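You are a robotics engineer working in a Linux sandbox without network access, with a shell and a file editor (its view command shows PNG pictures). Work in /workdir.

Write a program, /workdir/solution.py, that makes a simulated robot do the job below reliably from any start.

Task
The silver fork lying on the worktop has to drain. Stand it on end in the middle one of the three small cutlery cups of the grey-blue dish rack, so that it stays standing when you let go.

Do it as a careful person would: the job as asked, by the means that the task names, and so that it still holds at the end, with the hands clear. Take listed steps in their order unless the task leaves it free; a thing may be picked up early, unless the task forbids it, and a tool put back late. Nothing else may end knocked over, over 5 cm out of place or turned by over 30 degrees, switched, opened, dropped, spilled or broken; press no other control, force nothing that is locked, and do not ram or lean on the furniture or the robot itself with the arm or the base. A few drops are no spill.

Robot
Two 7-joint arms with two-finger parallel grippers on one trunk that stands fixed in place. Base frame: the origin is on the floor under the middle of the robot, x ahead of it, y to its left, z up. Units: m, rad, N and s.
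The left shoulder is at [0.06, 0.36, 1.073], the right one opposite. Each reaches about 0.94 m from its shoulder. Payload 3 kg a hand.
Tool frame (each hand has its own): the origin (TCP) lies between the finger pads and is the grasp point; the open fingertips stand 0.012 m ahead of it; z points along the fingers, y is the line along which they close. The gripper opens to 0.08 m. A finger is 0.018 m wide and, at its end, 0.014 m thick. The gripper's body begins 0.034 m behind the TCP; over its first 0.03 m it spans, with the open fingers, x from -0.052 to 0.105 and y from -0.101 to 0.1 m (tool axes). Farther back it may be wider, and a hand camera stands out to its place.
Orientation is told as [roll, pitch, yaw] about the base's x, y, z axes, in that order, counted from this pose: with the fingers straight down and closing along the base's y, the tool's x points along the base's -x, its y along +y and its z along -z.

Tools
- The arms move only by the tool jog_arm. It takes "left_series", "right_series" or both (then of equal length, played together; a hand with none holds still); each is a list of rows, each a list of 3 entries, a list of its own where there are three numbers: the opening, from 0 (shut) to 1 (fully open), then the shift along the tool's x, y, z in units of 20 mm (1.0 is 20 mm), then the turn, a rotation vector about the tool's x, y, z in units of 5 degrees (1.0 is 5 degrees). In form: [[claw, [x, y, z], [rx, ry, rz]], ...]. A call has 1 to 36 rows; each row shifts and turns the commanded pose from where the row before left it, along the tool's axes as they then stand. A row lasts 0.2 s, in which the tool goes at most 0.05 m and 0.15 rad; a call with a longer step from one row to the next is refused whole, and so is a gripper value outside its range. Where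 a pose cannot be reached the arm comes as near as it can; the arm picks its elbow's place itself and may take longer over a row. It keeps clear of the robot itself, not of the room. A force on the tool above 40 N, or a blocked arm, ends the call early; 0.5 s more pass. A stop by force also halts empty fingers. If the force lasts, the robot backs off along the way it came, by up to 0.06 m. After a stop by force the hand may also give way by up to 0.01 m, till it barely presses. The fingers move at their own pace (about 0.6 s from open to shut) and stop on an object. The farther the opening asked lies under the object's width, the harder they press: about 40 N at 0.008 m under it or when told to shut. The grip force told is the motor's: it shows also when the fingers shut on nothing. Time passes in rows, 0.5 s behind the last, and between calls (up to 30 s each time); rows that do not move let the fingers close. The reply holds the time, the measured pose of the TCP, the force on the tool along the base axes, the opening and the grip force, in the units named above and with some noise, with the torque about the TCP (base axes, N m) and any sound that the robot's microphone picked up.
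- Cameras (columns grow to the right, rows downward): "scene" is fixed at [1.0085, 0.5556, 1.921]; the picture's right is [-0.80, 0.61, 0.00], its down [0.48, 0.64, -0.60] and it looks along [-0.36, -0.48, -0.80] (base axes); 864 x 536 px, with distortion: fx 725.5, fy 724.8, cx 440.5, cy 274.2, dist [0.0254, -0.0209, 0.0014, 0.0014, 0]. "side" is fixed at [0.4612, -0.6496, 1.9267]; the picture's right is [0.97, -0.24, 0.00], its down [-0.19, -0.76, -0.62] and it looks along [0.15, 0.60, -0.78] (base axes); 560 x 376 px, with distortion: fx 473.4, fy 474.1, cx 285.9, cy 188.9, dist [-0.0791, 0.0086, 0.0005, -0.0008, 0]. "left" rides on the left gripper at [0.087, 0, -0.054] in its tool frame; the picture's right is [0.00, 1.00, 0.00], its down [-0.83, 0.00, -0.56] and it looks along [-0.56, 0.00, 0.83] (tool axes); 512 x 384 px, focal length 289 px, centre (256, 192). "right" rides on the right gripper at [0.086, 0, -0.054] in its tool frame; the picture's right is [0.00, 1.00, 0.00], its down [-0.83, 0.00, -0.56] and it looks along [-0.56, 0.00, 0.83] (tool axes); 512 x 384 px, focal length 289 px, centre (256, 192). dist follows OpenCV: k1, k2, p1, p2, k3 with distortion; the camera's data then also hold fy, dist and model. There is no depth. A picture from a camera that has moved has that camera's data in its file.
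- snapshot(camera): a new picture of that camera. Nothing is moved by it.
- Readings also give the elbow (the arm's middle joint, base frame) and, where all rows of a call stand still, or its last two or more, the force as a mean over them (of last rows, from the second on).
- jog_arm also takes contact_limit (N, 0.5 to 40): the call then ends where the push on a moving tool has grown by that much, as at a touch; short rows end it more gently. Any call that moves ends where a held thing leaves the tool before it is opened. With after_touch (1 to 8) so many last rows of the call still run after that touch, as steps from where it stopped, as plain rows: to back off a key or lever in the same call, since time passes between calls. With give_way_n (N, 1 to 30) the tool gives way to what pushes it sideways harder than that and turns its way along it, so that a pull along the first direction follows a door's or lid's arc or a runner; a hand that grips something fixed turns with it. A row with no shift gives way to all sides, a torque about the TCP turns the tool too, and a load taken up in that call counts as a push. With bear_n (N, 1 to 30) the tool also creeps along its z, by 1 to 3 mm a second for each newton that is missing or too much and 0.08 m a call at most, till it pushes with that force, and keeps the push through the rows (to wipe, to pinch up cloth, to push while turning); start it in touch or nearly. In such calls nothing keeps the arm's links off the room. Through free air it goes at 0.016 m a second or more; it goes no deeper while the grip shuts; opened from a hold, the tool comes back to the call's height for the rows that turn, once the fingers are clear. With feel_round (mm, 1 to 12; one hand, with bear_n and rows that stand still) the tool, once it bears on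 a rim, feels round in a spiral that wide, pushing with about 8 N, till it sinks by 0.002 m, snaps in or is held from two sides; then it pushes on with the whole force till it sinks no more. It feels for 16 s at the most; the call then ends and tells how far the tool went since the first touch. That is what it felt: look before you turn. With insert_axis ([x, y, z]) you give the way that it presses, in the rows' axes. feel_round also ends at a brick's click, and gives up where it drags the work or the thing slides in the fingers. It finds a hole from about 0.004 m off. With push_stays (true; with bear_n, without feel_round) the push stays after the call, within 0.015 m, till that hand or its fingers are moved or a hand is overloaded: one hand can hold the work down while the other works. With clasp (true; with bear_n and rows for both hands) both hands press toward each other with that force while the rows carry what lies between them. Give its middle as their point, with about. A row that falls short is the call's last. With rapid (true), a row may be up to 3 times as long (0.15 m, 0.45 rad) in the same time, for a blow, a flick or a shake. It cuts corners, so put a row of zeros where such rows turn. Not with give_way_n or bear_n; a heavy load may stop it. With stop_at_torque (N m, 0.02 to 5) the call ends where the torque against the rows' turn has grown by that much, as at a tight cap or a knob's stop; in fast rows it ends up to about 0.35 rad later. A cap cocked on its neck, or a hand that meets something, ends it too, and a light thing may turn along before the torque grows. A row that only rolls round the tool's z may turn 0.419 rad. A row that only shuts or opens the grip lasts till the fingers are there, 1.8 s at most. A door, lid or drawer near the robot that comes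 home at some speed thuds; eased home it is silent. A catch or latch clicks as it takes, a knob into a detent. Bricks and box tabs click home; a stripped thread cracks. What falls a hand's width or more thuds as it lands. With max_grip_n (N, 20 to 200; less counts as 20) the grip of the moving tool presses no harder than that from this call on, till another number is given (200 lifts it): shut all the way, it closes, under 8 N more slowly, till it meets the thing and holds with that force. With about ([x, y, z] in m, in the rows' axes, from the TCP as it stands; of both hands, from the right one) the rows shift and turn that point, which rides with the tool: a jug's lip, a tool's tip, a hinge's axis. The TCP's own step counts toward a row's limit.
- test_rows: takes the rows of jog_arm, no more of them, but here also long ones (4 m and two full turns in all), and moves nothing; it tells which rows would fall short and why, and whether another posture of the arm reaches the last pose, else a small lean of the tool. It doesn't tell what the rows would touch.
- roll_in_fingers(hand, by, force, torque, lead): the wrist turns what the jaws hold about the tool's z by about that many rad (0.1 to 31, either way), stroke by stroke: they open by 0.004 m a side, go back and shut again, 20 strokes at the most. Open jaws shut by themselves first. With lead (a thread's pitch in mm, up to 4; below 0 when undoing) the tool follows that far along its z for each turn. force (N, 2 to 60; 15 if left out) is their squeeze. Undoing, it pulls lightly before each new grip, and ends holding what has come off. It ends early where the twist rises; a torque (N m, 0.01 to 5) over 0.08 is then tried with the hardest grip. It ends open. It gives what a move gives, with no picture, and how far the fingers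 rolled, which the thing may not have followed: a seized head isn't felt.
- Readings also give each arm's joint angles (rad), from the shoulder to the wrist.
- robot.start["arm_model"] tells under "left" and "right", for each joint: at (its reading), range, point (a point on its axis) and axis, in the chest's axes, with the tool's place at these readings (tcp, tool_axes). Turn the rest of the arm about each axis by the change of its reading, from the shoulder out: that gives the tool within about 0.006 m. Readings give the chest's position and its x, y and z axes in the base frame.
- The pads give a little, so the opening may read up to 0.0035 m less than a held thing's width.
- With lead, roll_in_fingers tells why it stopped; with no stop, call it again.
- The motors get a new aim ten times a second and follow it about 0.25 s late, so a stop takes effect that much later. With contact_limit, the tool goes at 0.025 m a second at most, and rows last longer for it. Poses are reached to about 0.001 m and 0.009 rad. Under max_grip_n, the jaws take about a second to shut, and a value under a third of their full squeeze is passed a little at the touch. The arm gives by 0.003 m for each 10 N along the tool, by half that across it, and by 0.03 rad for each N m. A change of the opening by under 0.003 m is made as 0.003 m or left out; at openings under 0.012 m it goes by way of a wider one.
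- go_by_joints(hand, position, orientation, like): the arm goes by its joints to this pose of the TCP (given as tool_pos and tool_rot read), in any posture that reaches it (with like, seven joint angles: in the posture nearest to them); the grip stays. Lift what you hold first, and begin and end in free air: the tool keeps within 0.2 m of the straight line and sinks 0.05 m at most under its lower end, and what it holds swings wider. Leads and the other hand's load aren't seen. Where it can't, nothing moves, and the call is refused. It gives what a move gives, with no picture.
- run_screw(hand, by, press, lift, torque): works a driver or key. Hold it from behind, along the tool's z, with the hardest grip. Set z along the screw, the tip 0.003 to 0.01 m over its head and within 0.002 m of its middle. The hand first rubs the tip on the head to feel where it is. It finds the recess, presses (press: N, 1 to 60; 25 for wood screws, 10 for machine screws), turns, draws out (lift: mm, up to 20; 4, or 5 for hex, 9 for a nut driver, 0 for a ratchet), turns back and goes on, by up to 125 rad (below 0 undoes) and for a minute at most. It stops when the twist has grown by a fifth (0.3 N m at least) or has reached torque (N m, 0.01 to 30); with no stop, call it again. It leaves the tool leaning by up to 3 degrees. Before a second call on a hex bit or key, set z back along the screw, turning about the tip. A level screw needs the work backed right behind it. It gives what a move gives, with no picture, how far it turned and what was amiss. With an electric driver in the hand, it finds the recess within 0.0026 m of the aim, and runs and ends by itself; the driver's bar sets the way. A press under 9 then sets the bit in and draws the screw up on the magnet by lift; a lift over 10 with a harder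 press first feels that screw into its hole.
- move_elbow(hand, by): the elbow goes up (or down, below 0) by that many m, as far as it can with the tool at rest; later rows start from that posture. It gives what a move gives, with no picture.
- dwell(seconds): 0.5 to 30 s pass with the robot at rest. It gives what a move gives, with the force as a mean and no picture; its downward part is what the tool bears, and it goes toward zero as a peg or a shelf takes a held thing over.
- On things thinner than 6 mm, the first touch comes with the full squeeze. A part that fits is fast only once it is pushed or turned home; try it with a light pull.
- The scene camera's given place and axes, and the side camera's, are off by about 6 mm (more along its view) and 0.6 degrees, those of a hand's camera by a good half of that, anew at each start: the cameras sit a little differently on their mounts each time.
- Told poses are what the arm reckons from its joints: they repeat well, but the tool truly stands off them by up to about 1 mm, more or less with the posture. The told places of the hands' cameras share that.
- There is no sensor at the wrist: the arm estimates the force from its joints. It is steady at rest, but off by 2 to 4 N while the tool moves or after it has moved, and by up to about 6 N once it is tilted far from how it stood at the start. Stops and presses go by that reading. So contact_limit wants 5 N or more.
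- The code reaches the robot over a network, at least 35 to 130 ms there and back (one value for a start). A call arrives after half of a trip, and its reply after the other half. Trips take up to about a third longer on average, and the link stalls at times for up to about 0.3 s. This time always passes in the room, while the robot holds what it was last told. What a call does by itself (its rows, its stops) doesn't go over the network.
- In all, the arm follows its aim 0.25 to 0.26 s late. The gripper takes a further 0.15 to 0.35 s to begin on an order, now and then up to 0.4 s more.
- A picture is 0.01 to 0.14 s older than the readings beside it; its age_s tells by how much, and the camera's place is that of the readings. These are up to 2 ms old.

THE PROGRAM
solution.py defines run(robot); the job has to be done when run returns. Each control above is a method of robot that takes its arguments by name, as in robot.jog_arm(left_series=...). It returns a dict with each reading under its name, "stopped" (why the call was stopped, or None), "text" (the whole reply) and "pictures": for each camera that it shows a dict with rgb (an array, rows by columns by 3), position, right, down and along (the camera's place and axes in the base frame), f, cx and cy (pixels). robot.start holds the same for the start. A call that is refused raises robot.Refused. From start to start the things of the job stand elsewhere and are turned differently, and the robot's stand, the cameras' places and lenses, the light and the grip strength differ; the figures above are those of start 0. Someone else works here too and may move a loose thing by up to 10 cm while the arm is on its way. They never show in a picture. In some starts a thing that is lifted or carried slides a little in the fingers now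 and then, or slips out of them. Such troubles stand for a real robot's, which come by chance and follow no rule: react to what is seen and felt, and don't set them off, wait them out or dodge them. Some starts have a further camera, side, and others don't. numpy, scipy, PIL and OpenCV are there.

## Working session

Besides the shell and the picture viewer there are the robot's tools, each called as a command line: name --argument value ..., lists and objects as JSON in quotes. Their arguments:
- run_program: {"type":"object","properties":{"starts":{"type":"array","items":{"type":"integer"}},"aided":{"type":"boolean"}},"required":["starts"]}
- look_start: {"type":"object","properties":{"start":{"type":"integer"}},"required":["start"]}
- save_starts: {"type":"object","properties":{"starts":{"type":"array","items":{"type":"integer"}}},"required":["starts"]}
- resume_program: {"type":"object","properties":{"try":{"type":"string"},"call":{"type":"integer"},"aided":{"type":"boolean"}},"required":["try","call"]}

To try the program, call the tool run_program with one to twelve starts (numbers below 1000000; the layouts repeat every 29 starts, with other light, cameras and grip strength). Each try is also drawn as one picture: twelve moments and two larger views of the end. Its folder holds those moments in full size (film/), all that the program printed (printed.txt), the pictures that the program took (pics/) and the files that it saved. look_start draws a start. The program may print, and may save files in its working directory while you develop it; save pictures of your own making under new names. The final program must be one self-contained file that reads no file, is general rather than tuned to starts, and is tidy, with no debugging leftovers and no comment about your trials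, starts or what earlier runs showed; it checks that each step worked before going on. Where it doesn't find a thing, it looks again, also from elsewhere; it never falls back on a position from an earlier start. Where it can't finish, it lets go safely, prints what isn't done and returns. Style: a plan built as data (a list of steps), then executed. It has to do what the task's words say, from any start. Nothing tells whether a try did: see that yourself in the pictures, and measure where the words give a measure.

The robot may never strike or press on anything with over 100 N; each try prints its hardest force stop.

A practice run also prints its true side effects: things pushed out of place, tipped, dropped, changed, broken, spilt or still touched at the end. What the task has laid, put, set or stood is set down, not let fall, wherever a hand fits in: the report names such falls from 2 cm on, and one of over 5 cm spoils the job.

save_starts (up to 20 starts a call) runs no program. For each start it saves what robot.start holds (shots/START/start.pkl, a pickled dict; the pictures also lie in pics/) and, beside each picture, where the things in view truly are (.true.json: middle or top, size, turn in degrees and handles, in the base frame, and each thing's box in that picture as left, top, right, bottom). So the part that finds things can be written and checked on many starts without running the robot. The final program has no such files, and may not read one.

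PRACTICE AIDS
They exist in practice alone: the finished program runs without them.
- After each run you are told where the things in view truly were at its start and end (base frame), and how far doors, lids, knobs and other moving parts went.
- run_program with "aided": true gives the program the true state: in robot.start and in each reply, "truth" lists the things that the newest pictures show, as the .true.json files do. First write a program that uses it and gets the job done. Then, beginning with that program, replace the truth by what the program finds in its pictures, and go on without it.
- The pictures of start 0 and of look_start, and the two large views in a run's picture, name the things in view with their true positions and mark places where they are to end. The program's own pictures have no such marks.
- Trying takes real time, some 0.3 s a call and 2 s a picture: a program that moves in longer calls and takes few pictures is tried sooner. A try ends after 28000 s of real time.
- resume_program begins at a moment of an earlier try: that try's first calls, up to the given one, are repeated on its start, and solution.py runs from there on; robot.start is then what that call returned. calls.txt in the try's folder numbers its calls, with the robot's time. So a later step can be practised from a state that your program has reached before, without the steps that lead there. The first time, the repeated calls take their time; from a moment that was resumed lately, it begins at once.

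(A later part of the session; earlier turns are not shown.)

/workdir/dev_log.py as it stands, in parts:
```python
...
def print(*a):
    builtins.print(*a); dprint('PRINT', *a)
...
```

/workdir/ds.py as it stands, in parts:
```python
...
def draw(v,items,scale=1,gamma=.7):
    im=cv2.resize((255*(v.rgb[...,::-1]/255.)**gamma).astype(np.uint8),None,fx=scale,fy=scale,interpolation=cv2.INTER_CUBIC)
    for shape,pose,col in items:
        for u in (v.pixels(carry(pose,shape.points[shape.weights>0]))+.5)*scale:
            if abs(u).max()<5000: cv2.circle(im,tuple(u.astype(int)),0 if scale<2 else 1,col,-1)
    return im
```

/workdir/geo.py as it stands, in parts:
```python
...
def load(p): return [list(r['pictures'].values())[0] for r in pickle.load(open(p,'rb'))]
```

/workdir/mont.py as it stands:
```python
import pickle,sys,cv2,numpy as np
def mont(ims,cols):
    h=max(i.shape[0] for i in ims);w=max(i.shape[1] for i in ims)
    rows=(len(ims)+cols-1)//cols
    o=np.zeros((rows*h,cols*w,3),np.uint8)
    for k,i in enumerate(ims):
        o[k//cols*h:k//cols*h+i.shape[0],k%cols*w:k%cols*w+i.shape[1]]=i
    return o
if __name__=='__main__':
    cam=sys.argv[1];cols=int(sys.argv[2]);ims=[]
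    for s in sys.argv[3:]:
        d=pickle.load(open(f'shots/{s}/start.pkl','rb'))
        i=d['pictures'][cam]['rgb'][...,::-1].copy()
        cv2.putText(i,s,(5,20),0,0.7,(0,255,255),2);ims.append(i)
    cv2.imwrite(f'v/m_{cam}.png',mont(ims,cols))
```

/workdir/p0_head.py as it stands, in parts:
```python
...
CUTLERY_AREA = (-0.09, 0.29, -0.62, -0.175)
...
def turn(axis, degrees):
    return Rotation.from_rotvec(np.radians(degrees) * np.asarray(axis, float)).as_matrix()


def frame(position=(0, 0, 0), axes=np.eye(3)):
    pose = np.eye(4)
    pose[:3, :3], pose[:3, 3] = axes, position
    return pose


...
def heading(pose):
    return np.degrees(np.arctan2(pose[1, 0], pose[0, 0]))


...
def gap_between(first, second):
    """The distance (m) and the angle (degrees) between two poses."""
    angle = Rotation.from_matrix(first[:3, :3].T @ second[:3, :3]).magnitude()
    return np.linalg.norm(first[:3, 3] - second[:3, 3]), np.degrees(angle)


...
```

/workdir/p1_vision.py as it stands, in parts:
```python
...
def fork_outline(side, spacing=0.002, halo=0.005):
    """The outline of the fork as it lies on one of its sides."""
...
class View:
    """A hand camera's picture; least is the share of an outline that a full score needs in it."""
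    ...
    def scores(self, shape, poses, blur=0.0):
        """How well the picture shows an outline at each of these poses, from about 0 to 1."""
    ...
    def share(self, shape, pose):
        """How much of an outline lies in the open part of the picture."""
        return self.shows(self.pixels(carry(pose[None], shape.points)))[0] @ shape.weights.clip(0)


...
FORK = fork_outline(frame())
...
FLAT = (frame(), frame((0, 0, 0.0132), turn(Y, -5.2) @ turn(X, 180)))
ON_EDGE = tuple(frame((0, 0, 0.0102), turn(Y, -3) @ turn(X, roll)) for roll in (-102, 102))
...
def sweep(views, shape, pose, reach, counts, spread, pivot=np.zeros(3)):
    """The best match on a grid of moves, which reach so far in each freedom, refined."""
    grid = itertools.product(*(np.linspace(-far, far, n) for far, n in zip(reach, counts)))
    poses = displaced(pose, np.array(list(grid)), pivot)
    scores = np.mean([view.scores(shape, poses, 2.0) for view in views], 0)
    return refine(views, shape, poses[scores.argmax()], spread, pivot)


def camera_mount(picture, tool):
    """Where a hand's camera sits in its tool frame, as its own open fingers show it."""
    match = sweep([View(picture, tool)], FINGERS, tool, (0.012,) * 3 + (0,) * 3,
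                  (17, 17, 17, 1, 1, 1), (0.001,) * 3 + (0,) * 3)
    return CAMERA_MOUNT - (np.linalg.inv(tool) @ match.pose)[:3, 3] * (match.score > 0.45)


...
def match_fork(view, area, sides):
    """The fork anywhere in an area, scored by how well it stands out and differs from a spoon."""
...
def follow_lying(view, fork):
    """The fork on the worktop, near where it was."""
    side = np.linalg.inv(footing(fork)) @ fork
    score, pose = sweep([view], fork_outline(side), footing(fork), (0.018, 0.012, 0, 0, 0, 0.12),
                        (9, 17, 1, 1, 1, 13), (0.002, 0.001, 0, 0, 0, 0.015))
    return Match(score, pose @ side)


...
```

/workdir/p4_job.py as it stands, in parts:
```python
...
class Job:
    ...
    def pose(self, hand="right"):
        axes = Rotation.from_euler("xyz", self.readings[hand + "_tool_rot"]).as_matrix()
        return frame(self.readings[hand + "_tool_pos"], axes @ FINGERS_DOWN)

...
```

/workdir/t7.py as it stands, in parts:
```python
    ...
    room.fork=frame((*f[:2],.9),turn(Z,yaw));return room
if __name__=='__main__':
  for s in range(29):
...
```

```bash
cd /workdir; cat p4_job.py; cat pp.py; ls runs/027_start144 runs/027_start144/pics | head -120; cat dev_log.py
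```

```text
# ---------------------------------------------------------------- doing

def camera_over(place, bearing, dip):
    """The tool's pose that has its camera at a place, looking along a bearing and dip down."""
    axes = turn(Z, bearing) @ turn(Y, dip - 56) @ FINGERS_DOWN
    return frame(np.asarray(place) - axes @ CAMERA_MOUNT, axes)


class Job:
    """The robot, what it knows, and the actions that steps can name."""

    def __init__(self, robot):
        self.robot, self.readings = robot, robot.start
        self.arms = {hand: Arm(robot.start, hand) for hand in HANDS}
        self.mounts = {hand: camera_mount(robot.start["pictures"][hand], self.pose(hand))
                       for hand in HANDS}
        self.room = Room()
        self.opening = FULL_OPENING
        self.grip = None            # the grip for which the fingers were last shut
        self.in_hand = None         # the fork's pose in the tool frame, while it is held
        self.upright = None         # the pose that it is to have in the cup, once it is over it
        self.searches = 0           # rounds begun since the fork was last found
        self.done = False

    def execute(self, plan):
        for action, arguments in plan:
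            getattr(self, action)(*arguments)

    # Readings and plain moves.

    def pose(self, hand="right"):
        axes = Rotation.from_euler("xyz", self.readings[hand + "_tool_rot"]).as_matrix()
        return frame(self.readings[hand + "_tool_pos"], axes @ FINGERS_DOWN)

    def posture(self, hand="right"):
        return np.array(self.readings[hand + "_joint angles"])

    def width(self, hand="right"):
        return self.readings[hand + "_gripper_width"]

    def command(self, control, **arguments):
        """Make a call, see that the fork is still held, and tell whether the call was stopped."""
        try:
            self.readings = control(**arguments)
        except self.robot.Refused as refusal:
            raise Setback(f"a move was refused ({refusal})") from None
        if self.in_hand is not None and self.width() < EMPTY:
            self.in_hand = None
            raise Setback("the fork slipped out of the fingers")
        return bool(self.readings["stopped"])

    def slide(self, goal, stride=0.025, **guards):
        """Move the right tool in a straight line; tell whether something stopped it."""
        way = np.linalg.inv(self.pose()) @ goal
        twist = Rotation.from_matrix(way[:3, :3]).as_rotvec()
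        count = max(np.linalg.norm(way[:3, 3]) / stride, np.linalg.norm(twist) / 0.08)
        count = min(int(count) + 1, 36)
        shifts = Rotation.from_rotvec(np.outer(np.arange(count) / count, -twist)).apply(way[:3, 3])
        rows = [[self.opening / FULL_OPENING, (shift / count / 0.02).tolist(),
                 (np.degrees(twist) / count / 5).tolist()] for shift in shifts]
        return self.command(self.robot.jog_arm, right_series=rows, **guards)

    def open_to(self, opening):
        self.opening = opening
        self.command(self.robot.jog_arm,
                     right_series=[[opening / FULL_OPENING, [0, 0, 0], [0, 0, 0]]] * 3)

    def rise(self, height):
        self.slide(shifted(self.pose(), height * Z), 0.015)

    def lift_clear(self):
        """Go straight up till the fingers and their load are well over the worktop or the rack."""
        tips = placed(self.tips(), self.pose())
        level = WORKTOP + (HOVER if self.upright is None else RACK_HEIGHT + 0.025)
        missing = level - (tips[:, 2] - tips[:, 3]).min()
        if missing > 0.005:
            self.rise(missing)
        self.upright = None

    def tips(self, hand="right"):
        fingers = finger_balls(self.width(hand))
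        loaded = hand == "right" and self.in_hand is not None
        return np.vstack([fingers, fork_balls(self.in_hand)]) if loaded else fingers

    def travel(self, hand, posture, rises=RISES):
        arm = self.arms[hand]
        route = find_route(arm, self.room, self.posture(hand), posture, self.tips(hand), rises)
        if route is None:
            raise Setback("there is no free way for the arm")
        for stop, pose in zip(route, arm.forward(route)[0]):
            angles = Rotation.from_matrix(pose[:3, :3] @ FINGERS_DOWN).as_euler("xyz")
            self.command(self.robot.go_by_joints, hand=hand, position=pose[:3, 3].tolist(),
                         orientation=angles.tolist(), like=stop.tolist())
            if gap_between(self.pose(hand), pose)[0] > 0.02:
                raise Setback("the arm did not get where it was sent")

    def move_to(self, hand, pose, margin=0.0):
        arm = self.arms[hand]
        postures, reached = arm.reach(pose[None], self.posture(hand))
        if not reached[0] or self.room.gaps(arm, postures, self.tips(hand))[0] < margin:
            raise Setback("a pose is out of reach")
        self.travel(hand, postures[0])

    def look(self, hand, least=0.75):
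        picture = self.robot.snapshot(camera=hand)["pictures"][hand]
        return View(picture, self.pose(hand), self.mounts[hand], self.width(hand), least)

    def views(self, hand, origin, looks, least=0.75):
        """Go from look to look, as far as they can be reached, and yield what the camera sees."""
        for offset, bearing, dip in looks:
            try:
                self.move_to(hand, camera_over(origin[:3, 3] + offset, bearing, dip), 0.015)
            except Setback:
                continue
            yield self.look(hand, least)

    # Finding things.

    def track_rack(self):
        """Tell whether the left camera shows the rack where it was, or very near."""
        match = follow_rack(self.look("left", 0.5), self.room.rack)
        return match.score > 0.38 and gap_between(match.pose, self.room.rack)[0] < 0.008

    def find_rack(self):
        """Find the rack with the left camera, which then keeps watch on the middle cup."""
        if self.room.rack is not None and self.track_rack():
            return
        for view in self.views("left", frame(), RACK_LOOKS):
            match = match_rack(view)
            if match.score > 0.55:
                self.room.rack = match.pose
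                offset, bearing, dip = CUP_LOOKS[0]
                self.move_to("left", camera_over(match.pose[:3, 3] + offset, bearing, dip))
                return
        raise Setback("the dish rack was not found")

    def find_toaster(self):
        looks = TOASTER_LOOKS if self.room.toaster is None else ()
        for view in self.views("right", self.room.rack, looks):
            match = match_toaster(view, self.room.area(TOASTER_AREA))
            if match.score > 0.6:
                self.room.toaster = match.pose
                return

    def convincing(self, match):
        """Whether a match counts as the fork; a little less will do after a vain search."""
        return match.score >= SURE - 0.03 * (self.searches - 1)

    def seek_fork(self, view, area):
        """The best match of the fork; on edge it is only sought away from other narrow things."""
        view = view.without(self.room.things())
        flat = match_fork(view, area, FLAT)
        if self.convincing(flat) or self.room.spoon is None:
            return flat
        score, pose = match_fork(view.without([self.room.sink_rim()]), area, ON_EDGE)
        return Match(0.8 * score, pose) if 0.8 * score >= SURE else flat

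    def look_closer(self, fork, area):
        """A second opinion on a match, if possible from its side, where the fork's arch shows."""
        looks = [(turn(Z, bearing) @ offset, bearing, dip) for offset, dip in CLOSE_LOOKS
                 for bearing in (0, 30, -30, 60, -60, 85, -85)]
        looks.sort(key=lambda look: abs(np.sin(np.radians(look[1] - heading(fork.pose)))) < 0.7)
        around = np.repeat(fork.pose[:2, 3], 2) + (-0.1, 0.1, -0.1, 0.1)
        for view in self.views("right", fork.pose, looks):
            return self.seek_fork(view, around.clip(area[[0, 0, 2, 2]], area[[1, 1, 3, 3]]))
        return fork

    def find_cutlery(self):
        area = self.room.area(CUTLERY_AREA)
        for view in self.views("right", self.room.rack, FORK_LOOKS):
            fork = self.seek_fork(view, area)
            _, across, up = carry(np.linalg.inv(footing(fork.pose)), [view.eye])[0]
            plain = fork.score >= SURE and face_up(fork.pose) and abs(across) > 0.2 * up
            if fork.score > 0.2 and not plain:
                fork = self.look_closer(fork, area)
            if self.convincing(fork):
                self.room.fork, self.searches = fork.pose, 0
                self.room.sightings.append(fork.pose)
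                place = box(fork.pose, (-0.1, -0.015, 0), (0.1, 0.015, 0.02))
                spoon = match_spoon(view.without([place]), area)
                if spoon.score > 0.4:
                    self.room.spoon = spoon.pose
                return
        raise Setback("the fork was not found on the worktop")

    def track_fork(self):
        """See that the fork still lies where it did, and take its pose more exactly."""
        view = self.look("right", 0.3)
        if view.share(FORK, self.room.fork) > 0.25:
            match = follow_lying(view, self.room.fork)
            distance, angle = gap_between(match.pose, self.room.fork)
            if match.score < 0.45 or distance > 0.012 or angle > 8:
                raise Setback("the fork is no longer where it lay")
            self.room.fork = match.pose

    # Taking the fork and laying it down.

    def close_in(self, grip, height):
        self.track_fork()
        self.stroke(shifted(grasp_pose(self.room.fork, grip), height * Z))

    def stroke(self, goal):
        if self.slide(goal, contact_limit=8):
            raise Setback("the hand met something on its way")

    def feel_for_worktop(self):
        """Touch the worktop with the open fingers, and back off till they can shut freely.

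        The handle of a fork that lies face down is flat on the worktop, so there they stay lower.
        """
        here = self.pose()
        level = fingertip_level(here[:3, :3])
        probe = shifted(here, (level - 0.004 - here[2, 3]) * Z)
        stopped = self.slide(probe, 0.001, contact_limit=5)
        if self.pose()[2, 3] > level + 0.0025:
            raise Setback("the fingers came down on something")
        give = 0 if stopped else self.pose()[2, 3] - probe[2, 3]
        self.rise(give + (0.002 if face_up(self.room.fork) else 0.0007))

    def take_hold(self, grip):
        self.track_fork()
        self.grip = grip
        self.open_to(0)
        if abs(self.width() - 2 * half_width(FORK_SHAPE, grip.along)) > 0.005:
            raise Setback("the fingers did not close on the fork")
        self.in_hand = np.linalg.inv(self.pose()) @ self.room.fork
        self.in_hand[1, 3] = 0

    def check_hold(self):
        """See how the fork sits in the fingers now."""
        view = self.look("right", 0.3)
        if view.share(FORK, self.pose() @ self.in_hand) > 0.25:
            match = follow_held(view, self.pose(), self.in_hand)
            if match.score < 0.45:
                raise Setback("the fork is not seen in the fingers")
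            self.in_hand = np.linalg.inv(self.pose()) @ match.pose

    def press_on(self, *touch):
        self.track_fork()
        goal = pressing_pose(self.room.fork, *touch)
        self.stroke(shifted(goal, 0.006 * Z))
        if not self.slide(shifted(goal, -0.0045 * Z), 0.001, contact_limit=5):
            raise Setback("the fingers did not meet the fork")
        self.slide(shifted(self.pose(), -0.002 * Z))

    def draw(self, way):
        if self.slide(shifted(self.pose(), way), 0.005, contact_limit=12):
            raise Setback("the fork caught as it was drawn along")

    def carry_back(self):
        grasp = grasp_pose(self.room.fork, self.grip)
        sag = WORKTOP - fork_balls(grasp @ self.in_hand)[:, 2].min()
        self.move_to("right", shifted(grasp, (LIFT + max(0, sag)) * Z))

    def lay_down(self):
        here = self.pose()
        goal = shifted(here, (fingertip_level(here[:3, :3]) + 0.0015 - here[2, 3]) * Z)
        self.slide(goal, 0.004, contact_limit=6)

    def let_go(self):
        self.in_hand = None
        if self.grip is not None:
            self.open_to(opening_for(self.grip) + 0.006 * (self.upright is not None))
            self.grip = None

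    # Standing it in the cup.

    def over_cup(self):
        return shifted(standing_pose(self.room.rack, self.in_hand), OVER_CUP * Z)

    def carry_to_cup(self):
        self.move_to("right", self.over_cup())

    def aim_at_cup(self):
        self.upright = standing_pose(self.room.rack, self.in_hand) @ self.in_hand
        if not self.track_rack():
            raise Setback("the rack is no longer where it stood")
        self.check_hold()
        hand = placed(np.vstack([HAND_BALLS, finger_balls(0.03)]),
                      standing_pose(self.room.rack, self.in_hand))
        if clearance(hand, self.room.things() + self.room.fixtures()) < 0.003:
            raise Setback("the fork sits badly in the fingers")
        self.slide(self.over_cup())
        distance, angle = gap_between(self.pose(), self.over_cup())
        if distance > 0.005 or angle > 4:
            raise Setback("the fork could not be held upright over the cup")

    def lower_into_cup(self):
        for height, stride, limit in ((0.06, 0.005, 6), (0.008, 0.005, 6), (-0.004, 0.001, 5)):
            goal = standing_pose(self.room.rack, self.in_hand)
            if self.slide(shifted(goal, height * Z), stride, contact_limit=limit):
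                break
        if self.pose()[2, 3] > goal[2, 3] + 0.015:
            raise Setback("the fork caught before it reached the cup's floor")

    def withdraw(self):
        self.slide(self.pose() @ frame(-0.09 * Z), 0.015)

    def check_standing(self):
        upright, self.upright = self.upright, None
        near = self.look("right")
        for view in self.views("left", self.room.rack, CUP_LOOKS):
            if match_standing([near, view], upright).score > 0.45:
                self.done = True
                return
        raise Setback("the fork is not seen standing in the cup")

    def clear(self):
        self.execute(clearing_plan(self.in_hand is not None, self.upright is not None))


def run(robot):
    job = Job(robot)
    for remaining in range(ROUNDS, -1, -1):
        try:
            job.clear()
            if job.done or not remaining or job.searches == SEARCHES:
                break
            job.searches += 1
            job.execute(SURVEY)
            job.execute(handling_plan(job.arms["right"], job.room))
        except Setback as setback:
            print(f"Setback: {setback}.")
    print("The fork stands in the middle cup." if job.done
          else "Not done: the fork is not seen standing in the middle cup.")
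import sys,glob,cv2,numpy as np
from mont import mont
ims=[]
for a in sys.argv[2:]:
    r,k=a.split(':')
    f=glob.glob(f'runs/*start{r}/pics/{int(k):03d}_*.png' if '_' not in r else f'runs/{r}/pics/{int(k):03d}_*.png')[-1]
    i=cv2.imread(f);i=(255*(i/255.)**.8).astype(np.uint8);cv2.putText(i,a,(5,20),0,.7,(0,255,255),2);ims.append(i)
o=mont(ims,int(sys.argv[1]));f=min(1,1600/o.shape[1]);cv2.imwrite('v/a.png',cv2.resize(o,None,fx=f,fy=f,interpolation=cv2.INTER_AREA))
runs/027_start144:
calls.txt
film
film.png
pics
printed.txt
solution.py

runs/027_start144/pics:
000_left.json
000_left.png
000_right.json
000_right.png
000_scene.json
000_scene.png
000_side.json
000_side.png
003_left.json
003_left.png
008_right.json
008_right.png
010_right.json
010_right.png
015_right.json
015_right.png
018_left.json
018_left.png
021_right.json
021_right.png
026_right.json
026_right.png
029_right.json
029_right.png
034_right.json
034_right.png
037_right.json
037_right.png
042_left.json
042_left.png
046_right.json
046_right.png
051_right.json
051_right.png
054_right.json
054_right.png
059_right.json
059_right.png
062_right.json
062_right.png
067_left.json
067_left.png
071_right.json
071_right.png
074_right.json
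074_right.png
079_right.json
079_right.png
081_left.json
081_left.png
085_right.json
085_right.png
088_right.json
088_right.png
093_right.json
093_right.png
095_left.json
095_left.png
099_right.json
099_right.png
102_right.json
102_right.png
107_right.json
107_right.png
109_left.json
109_left.png
112_right.json
112_right.png
115_right.json
115_right.png
120_right.json
120_right.png
122_left.json
122_left.png
125_right.json
125_right.png
128_right.json
128_right.png
133_right.json
133_right.png
135_left.json
135_left.png
138_right.json
138_right.png
141_right.json
141_right.png
146_right.json
146_right.png
148_left.json
148_left.png
151_right.json
151_right.png
154_right.json
154_right.png
159_right.json
159_right.png
161_left.json
161_left.png
164_right.json
164_right.png
167_right.json
167_right.png
171_right.json
171_right.png
174_left.json
174_left.png
177_right.json
177_right.png
179_right.json
179_right.png
184_right.json


# ======== development hooks
import pickle, time
LOG = []
import builtins
_DEV = open('dev.txt', 'w')
def dprint(*a):
    builtins.print(*a, file=_DEV); _DEV.flush()
def print(*a):
    builtins.print(*a); dprint('PRINT', *a)
def _fork(r):
    return next((t for t in r.get('truth', []) if t['name'] == 'fork'), None)
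_cmd, _look, _run = Job.command, Job.look, run
_J = []
def _execute(self, plan):
    _J[:] = [self]
    for action, arguments in plan:
        self.action = action
        dprint('STEP', action, [np.round(a, 2).tolist() if isinstance(a, np.ndarray) and a.ndim == 1 else a for a in arguments if not (isinstance(a, np.ndarray) and a.ndim > 1)])
        getattr(self, action)(*arguments)
def _command(self, control, **kw):
    try:
        return _cmd(self, control, **kw)
    finally:
        r = self.readings; h = kw.get('hand', 'right')
        if 'camera' not in kw:
            dprint('   t=%.1f' % r['t'], 'go' if 'like' in kw else 'jog', h[0], r[h + '_tool_pos'], r[h + '_tool_rot'], 'q', np.round(r[h + '_joint angles'], 2).tolist(), 'dq %.2f' % np.abs(np.array(kw['like']) - r[h + '_joint angles']).max() if 'like' in kw else '', 'F', r[h + '_wrist_force'], 'w', r[h + '_gripper_width'], r['stopped'] or '', [k for k in ('sound',) if k in r and r[k]] and r['sound'] or '')
def _look2(self, hand, least=0.75):
    r = self.robot.snapshot(camera=hand); pic = r['pictures'][hand]; v = View(pic, self.pose(hand), self.mounts[hand], self.width(hand), least)
    self.truth = r.get('truth', [])
    LOG.append(dict(hand=hand, action=getattr(self, 'action', ''), picture=pic, tool=self.pose(hand), width=self.width(hand), mount=self.mounts[hand], truth=self.truth, right=self.pose(), right_width=self.width(), in_hand=self.in_hand, upright=self.upright, least=least, room=dict(vars(self.room))))
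    f = _fork(r)
    dprint('   look', len(LOG) - 1, 't=%.1f' % r.get('t', -1), hand, f and {k: f[k] for k in f if k in ('centre', 'yaw', 'tilt', 'foot_top_z')})
    return v
Job.execute, Job.command, Job.look = _execute, _command, _look2
def _wrap(name):
    fn = globals()[name]
    def w(*a, **k):
        m = fn(*a, **k); j = _J[0]; P = m.pose; txt = ''
        f = next((t for t in getattr(j, 'truth', []) if t['name'] == 'fork'), None)
        if name in ('match_fork', 'follow_lying') and f:
            d = np.linalg.inv(frame((*f['centre'][:2], .9), turn(Z, f['yaw']))) @ P
            txt = 'err %.1f %.1f %.1f' % (d[0, 3] * 1e3, d[1, 3] * 1e3, heading(d))
        if name == 'follow_lying': txt += ' share %.2f' % a[0].share(FORK, a[1])
        if name == 'follow_held':
            txt = 'moved %.1f mm %.1f deg share %.2f' % (*(np.array(gap_between(P, a[1] @ a[2])) * (1e3, 1)), a[0].share(FORK, P))
        if name == 'follow_rack': txt = 'moved %.1f mm %.1f deg' % (*(np.array(gap_between(P, a[1])) * (1e3, 1)),)
        if name == 'match_standing': txt = 'lean %.0f' % np.degrees(np.arccos(abs(P[2, 0])))
        dprint('      M', name, '%.2f' % m.score, np.round(P[:3, 3], 4).tolist(), '%.1f' % heading(P), 'DOWN' if name in ('match_fork', 'follow_lying') and P[2, 2] < 0 else '', txt)
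        return m
    globals()[name] = w
for _n in ('match_rack', 'follow_rack', 'match_toaster', 'match_spoon', 'match_fork', 'follow_lying', 'follow_held', 'match_standing'): _wrap(_n)
def run(robot):
    try:
        _run(robot)
    finally:
        pickle.dump(LOG, open('log.pkl', 'wb'))
```

```bash
cd /workdir; python pp.py 3 144:059 144:062 144:071 144:074 144:079 144:085 144:088 144:093 144:102; cat ds.py; cat runs/027_start144/pics/079_right.json
```

```text
import pickle,glob,time,sys
exec(''.join(open(f).read() for f in ('p0_head.py','p1_vision.py','p2_motion.py','p3_plan.py')))
np.set_printoptions(precision=1,suppress=True,linewidth=200)
from mont import mont
def logs(pat='0*'):
    for f in sorted(glob.glob(f'runs/{pat}/log.pkl')):
        if int(f[5:8])>=8:
            L=pickle.load(open(f,'rb'))
            if L and 'mount' not in L[0]:
                import json
                M={}
                for h in HANDS:
                    j=json.load(open(f.replace('log.pkl',f'pics/000_{h}.json')));j['rgb']=cv2.imread(f.replace('log.pkl',f'pics/000_{h}.png'))[...,::-1].copy()
                    M[h]=j
                s=int(f.split('start')[1].split('/')[0]);d=pickle.load(open(f'shots/{s}/start.pkl','rb'))
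                M={h:camera_mount(d['pictures'][h],frame(d[h+'_tool_pos'],Rotation.from_euler('xyz',d[h+'_tool_rot']).as_matrix()@FINGERS_DOWN)) for h in HANDS}
                for e in L: e['mount']=M[e['hand']]
                pickle.dump(L,open(f,'wb'))
            yield f.split('/')[1],L
def view(e): return View(e['picture'],e['tool'],e['mount'],e['width'])
def thing(e,n): return next((t for t in e['truth'] if t['name']==n),None)
def tfork(e):
    f=thing(e,'fork');return None if f is None else frame((*f['centre'][:2],.9),turn(Z,f['yaw']))
def surveys(pat='0*'):
    for n,L in logs(pat):
        k=0
        while k<len(L):
            if L[k]['action']=='survey':
                j=k
                while j<len(L) and L[j]['action']=='survey': j+=1
                yield n,k,L[k:j];k=j
            else: k+=1
def err(p,t):
    d=np.linalg.inv(t)@p;return np.r_[d[:2,3]*1e3,heading(d)]
def draw(v,items,scale=1,gamma=.7):
    im=cv2.resize((255*(v.rgb[...,::-1]/255.)**gamma).astype(np.uint8),None,fx=scale,fy=scale,interpolation=cv2.INTER_CUBIC)
    for shape,pose,col in items:
        for u in (v.pixels(carry(pose,shape.points[shape.weights>0]))+.5)*scale:
            if abs(u).max()<5000: cv2.circle(im,tuple(u.astype(int)),0 if scale<2 else 1,col,-1)
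    return im
{"position": [0.7131, -0.0189, 1.0987], "right": [0.9311, -0.3649, 0.0017], "down": [-0.364, -0.9286, 0.0728], "along": [-0.025, -0.0684, -0.9974], "f": 289.0, "cx": 256.0, "cy": 192.0, "age_s": 0.036}
```

View /workdir/v/a.png

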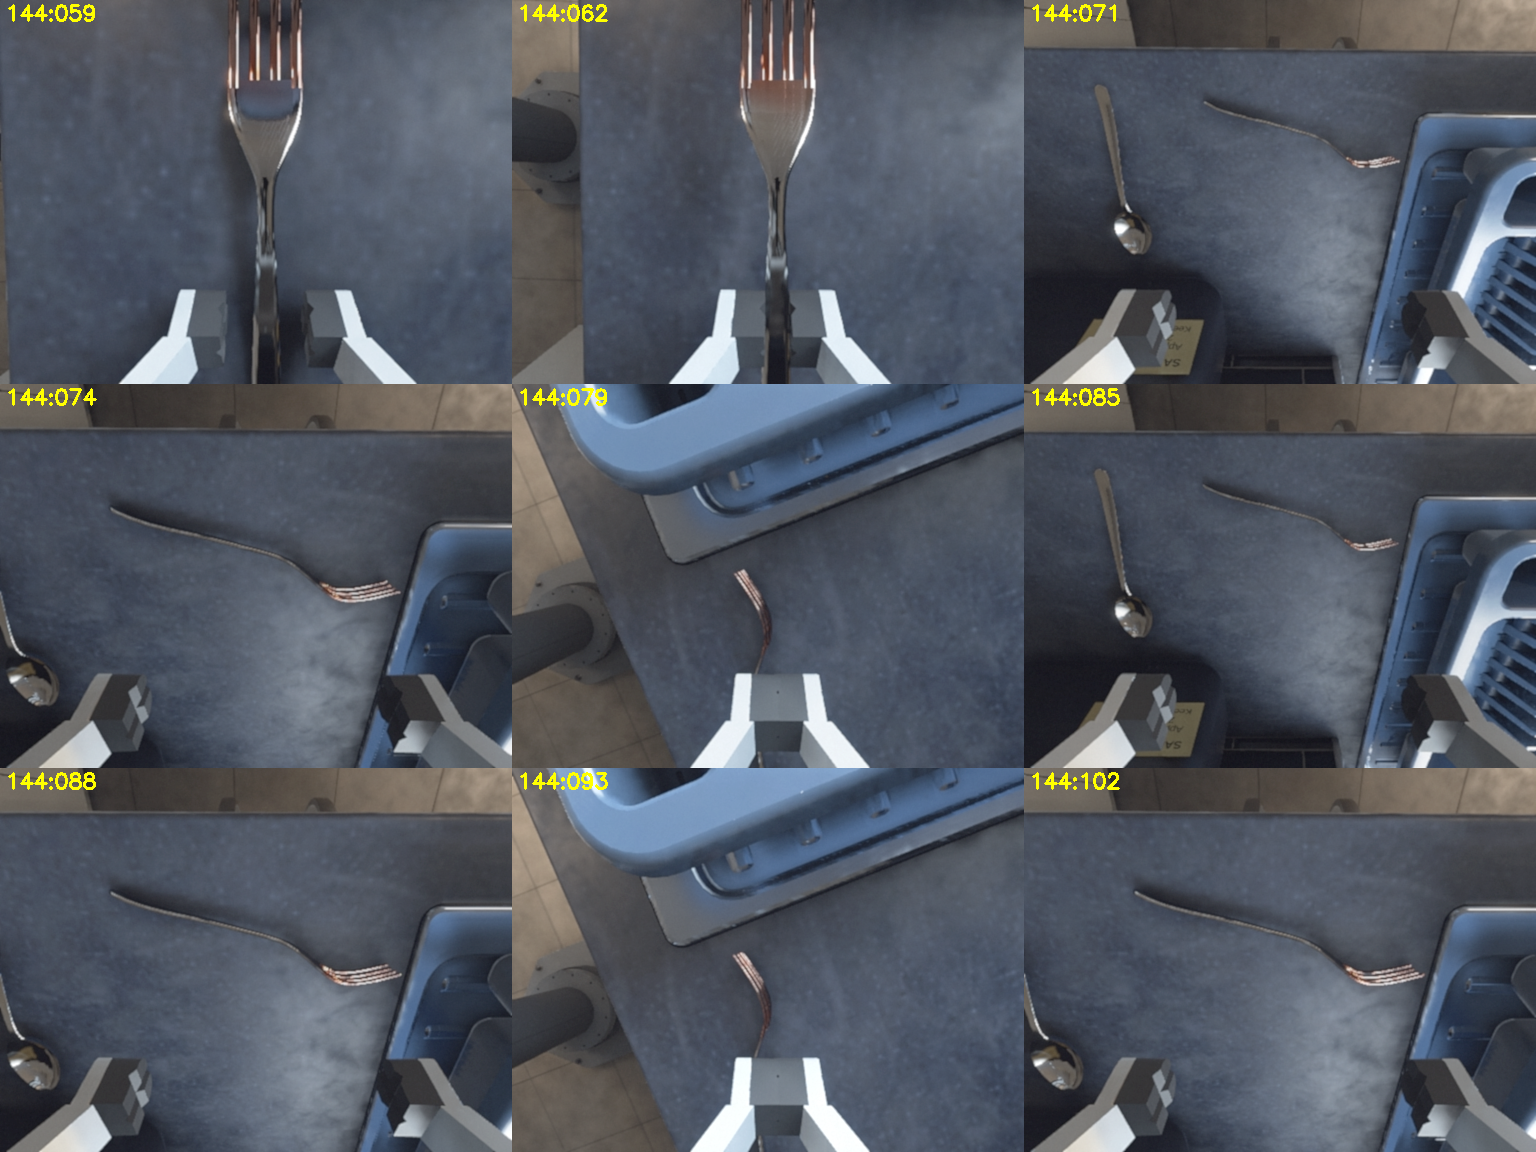

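```bash
cd /workdir; cat > t34.py <<'E'
from ds import *
import json
R='runs/027_start144/pics/'
def pic(k,h='right'):
    j=json.load(open(R+f'{k:03d}_{h}.json'));j['rgb']=cv2.imread(R+f'{k:03d}_{h}.png')[...,::-1].copy();return j
def toolof(p,h='right'):
    # camera axes in tool: right=[0,1,0], down=[-.83,0,-.56], along=[-.56,0,.83]
    A=np.array([p[n] for n in ('right','down','along')]).T
    c,s=np.cos(np.radians(34)),np.sin(np.radians(34))
    B=np.array([[0,1,0],[-c,0,-s],[-s,0,c]]).T
    Rm=A@B.T
    u,_,vt=np.linalg.svd(Rm);Rm=u@vt
    return frame(np.array(p['position'])-Rm@np.array([.0865,0,-.054]),Rm)
p0=pic(0);t0=toolof(p0);print(t0)
m=camera_mount(p0,t0);print(m*1e3)
def V(k,w,least=.75):
    p=pic(k);return View(p,toolof(p),m,w,least)
if __name__=='__main__':
    area=np.repeat([.698,.176],2)+CUTLERY_AREA
    ims=[]
    for k in (71,74):
        v=V(k,.08)
        for sides in (FLAT,ON_EDGE):
            mm=match_fork(v,area,sides);print(k,mm.score,mm.pose[:3,3]*1e3,heading(mm.pose),mm.pose[2,:3]*10)
        ims.append(draw(v,[(FORK,mm.pose,(0,255,0))],2))
    v=V(79,0,.3)
    print(v.share(FORK,mm.pose))
    f=follow_lying(v,mm.pose);print(f.score,gap_between(f.pose,mm.pose))
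    ims.append(draw(v,[(FORK,mm.pose,(0,255,0))],2))
    ims.append(draw(v,[(FORK,f.pose,(0,255,0))],2))
    o=mont(ims,2);cv2.imwrite('v/a.png',o)
E
python t34.py
```

```text
[[-1.   0.   0.   0.6]
 [ 0.   1.   0.  -0.1]
 [-0.   0.  -1.   1.2]
 [ 0.   0.   0.   1. ]]
[ 86.6  -2.9 -48.6]
71 0.29302736148060715 [ 669.3 -106.1  913.2] 72.43327386581326 [  0.9   0.  -10. ]
71 0.6793933190664897 [ 680.4 -111.8  910.2] 68.59571793046526 [ 0.5 -9.8 -2.1]
74 0.36165555376030323 [ 669.3 -109.   913.2] 71.64790721495709 [  0.9   0.  -10. ]
74 0.638621027591191 [ 678.5 -114.3  910.2] 68.34506645826762 [ 0.5 -9.8 -2.1]
0.5843477172056697
0.6793353445805853 (np.float64(0.013019925853390074), np.float64(7.093031340727667))
```

View /workdir/v/a.png

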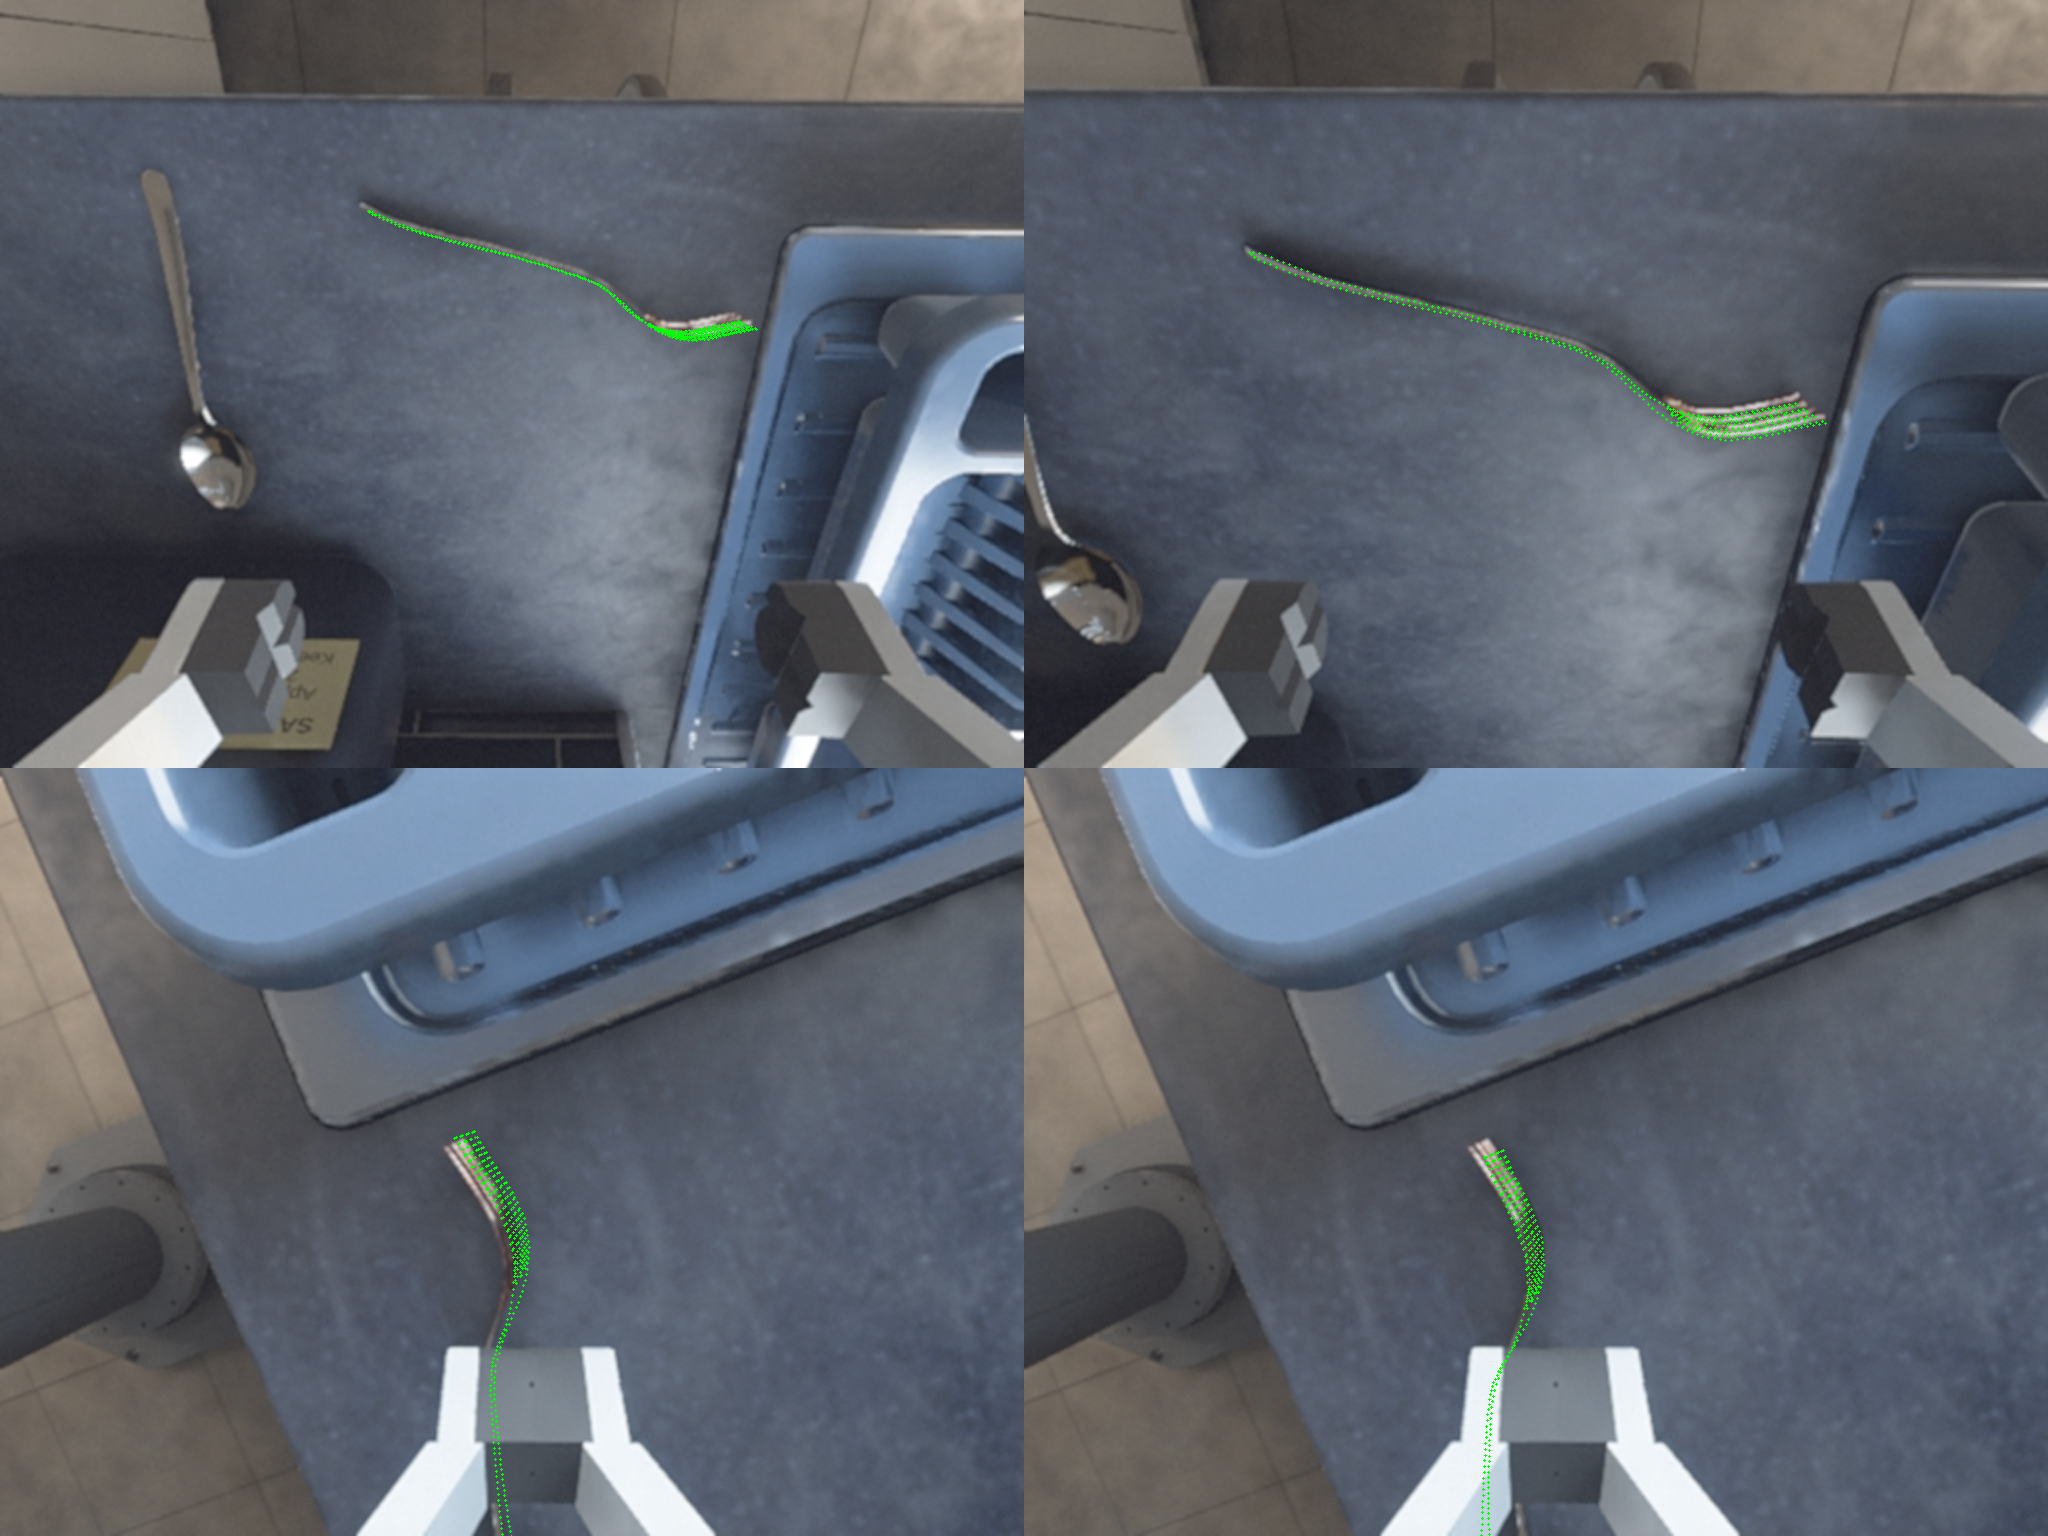

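```bash
cd /workdir; cat > t35.py <<'E'
from t34 import *
area=np.repeat([.698,.176],2)+CUTLERY_AREA
vs=[V(71,.08),V(74,.08),V(79,0,.3)]
base=frame((.679,-.113,.9),turn(Z,68.4))
res=[]
for roll in range(-125,-60,5):
    side=frame((0, 0, 0.0102), turn(Y, -3) @ turn(X, roll))
    sh=fork_outline(side)
    m_=sweep(vs,sh,base,(.008,.008,0,0,0,.05),(5,9,1,1,1,7),(.002,.001,0.001,0,0.01,.015))
    print(roll,round(m_.score,3),m_.pose[:3,3]*1e3,heading(m_.pose),[round(float(v.scores(sh,m_.pose[None])[0]),2) for v in vs]);res.append((m_.score,m_.pose@side))
P=max(res,key=lambda r:r[0])[1]
cv2.imwrite('v/a.png',mont([draw(v,[(FORK,P,(0,255,0))],2) for v in vs],2))
E
python t35.py; grep -l "on_edge\|edge" runs/*/dev.txt | head; cat dev_flip2.py dev_drop.py
```

```text
[[-1.   0.   0.   0.6]
 [ 0.   1.   0.  -0.1]
 [-0.   0.  -1.   1.2]
 [ 0.   0.   0.   1. ]]
[ 86.6  -2.9 -48.6]
-125 0.545 [ 675.3 -116.7  898.8] 70.57270946379433 [0.61, 0.65, 0.37]
-120 0.571 [ 675.2 -116.3  899.3] 71.05977434887654 [0.64, 0.66, 0.41]
-115 0.627 [ 675.3 -114.   898.8] 69.95299670608927 [0.7, 0.67, 0.51]
-110 0.645 [ 675.5 -113.9  899.5] 69.46589459339181 [0.68, 0.64, 0.61]
-105 0.643 [ 675.1 -115.5  899.6] 69.42280234071492 [0.65, 0.65, 0.63]
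-100 0.604 [ 676.5 -117.3  900.3] 69.35636597098147 [0.56, 0.64, 0.61]
-95 0.648 [ 677.6 -115.4  899.7] 68.77965701344121 [0.63, 0.65, 0.66]
-90 0.677 [ 677.9 -113.9  898.8] 68.29215727808308 [0.64, 0.61, 0.78]
-85 0.614 [ 675.2 -115.4  900.7] 70.65865768632818 [0.57, 0.58, 0.69]
-80 0.591 [ 675.  -116.2  900.1] 70.71784452885908 [0.56, 0.5, 0.71]
-75 0.545 [ 674.2 -117.9  899.6] 69.7693904067666 [0.55, 0.44, 0.64]
-70 0.5 [ 673.9 -118.6  899.7] 69.0751938214216 [0.5, 0.38, 0.62]
-65 0.449 [ 673.4 -118.8  899.4] 68.36075035879838 [0.44, 0.36, 0.55]


_cc = Job.carry_to_cup
def _cc2(self):
    if not face_up(self.room.fork): return _cc(self)
    S = standing_pose(self.room.rack, self.in_hand)
    S = frame(axes=turn(Y, -22)) @ S
    tip = carry(S @ self.in_hand, spine(FORK_SHAPE, [0.097]))[0]
    S = shifted(S, self.room.free_spot() + (0.09, 0, 0.004) - tip)
    self.move_to('right', shifted(S, 0.03 * Z)); self.slide(S, 0.005)
    self.in_hand = None; self.open_to(0.06); self.slide(self.pose() @ frame(-0.05 * Z))
    raise Setback('flipped on purpose')
Job.carry_to_cup = _cc2
ROUNDS = 12


# drop the fork on purpose somewhere on the way to the cup
_cc = Job.carry_to_cup
_N = [0]
_rng = np.random.default_rng(int(time.time()))
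def _cc2(self):
    _N[0] += 1
    if _N[0] > 2: return _cc(self)
    arm = self.arms['right']
    q, ok = arm.reach(self.over_cup()[None], self.posture())
    route = np.vstack([self.posture(), find_route(arm, self.room, self.posture(), q[0], self.tips())])
    path = np.linspace(route[:-1], route[1:], 10, axis=1).reshape(-1, 7)
    T = arm.forward(path)[0]; F = T @ self.in_hand
    dy = F[:, 1, 3] - self.room.rack[1, 3]; low = carry(F, spine(FORK_SHAPE, np.linspace(-.097, .097, 9)))[..., 2].min(1) - WORKTOP
    last = np.flatnonzero((dy > -0.19) | (low > 0.13))[0]
    k = int(_rng.integers(last // 2, last + 1))
    self.travel('right', path[k])
    dprint('DROP at dy %.3f low %.3f pitch %.0f' % (dy[k], low[k], np.degrees(np.arcsin(-F[k, 2, 0]))))
    self.in_hand = None; self.open_to(0.05)
    raise Setback('dropped on purpose')
Job.carry_to_cup = _cc2
ROUNDS = 16
```

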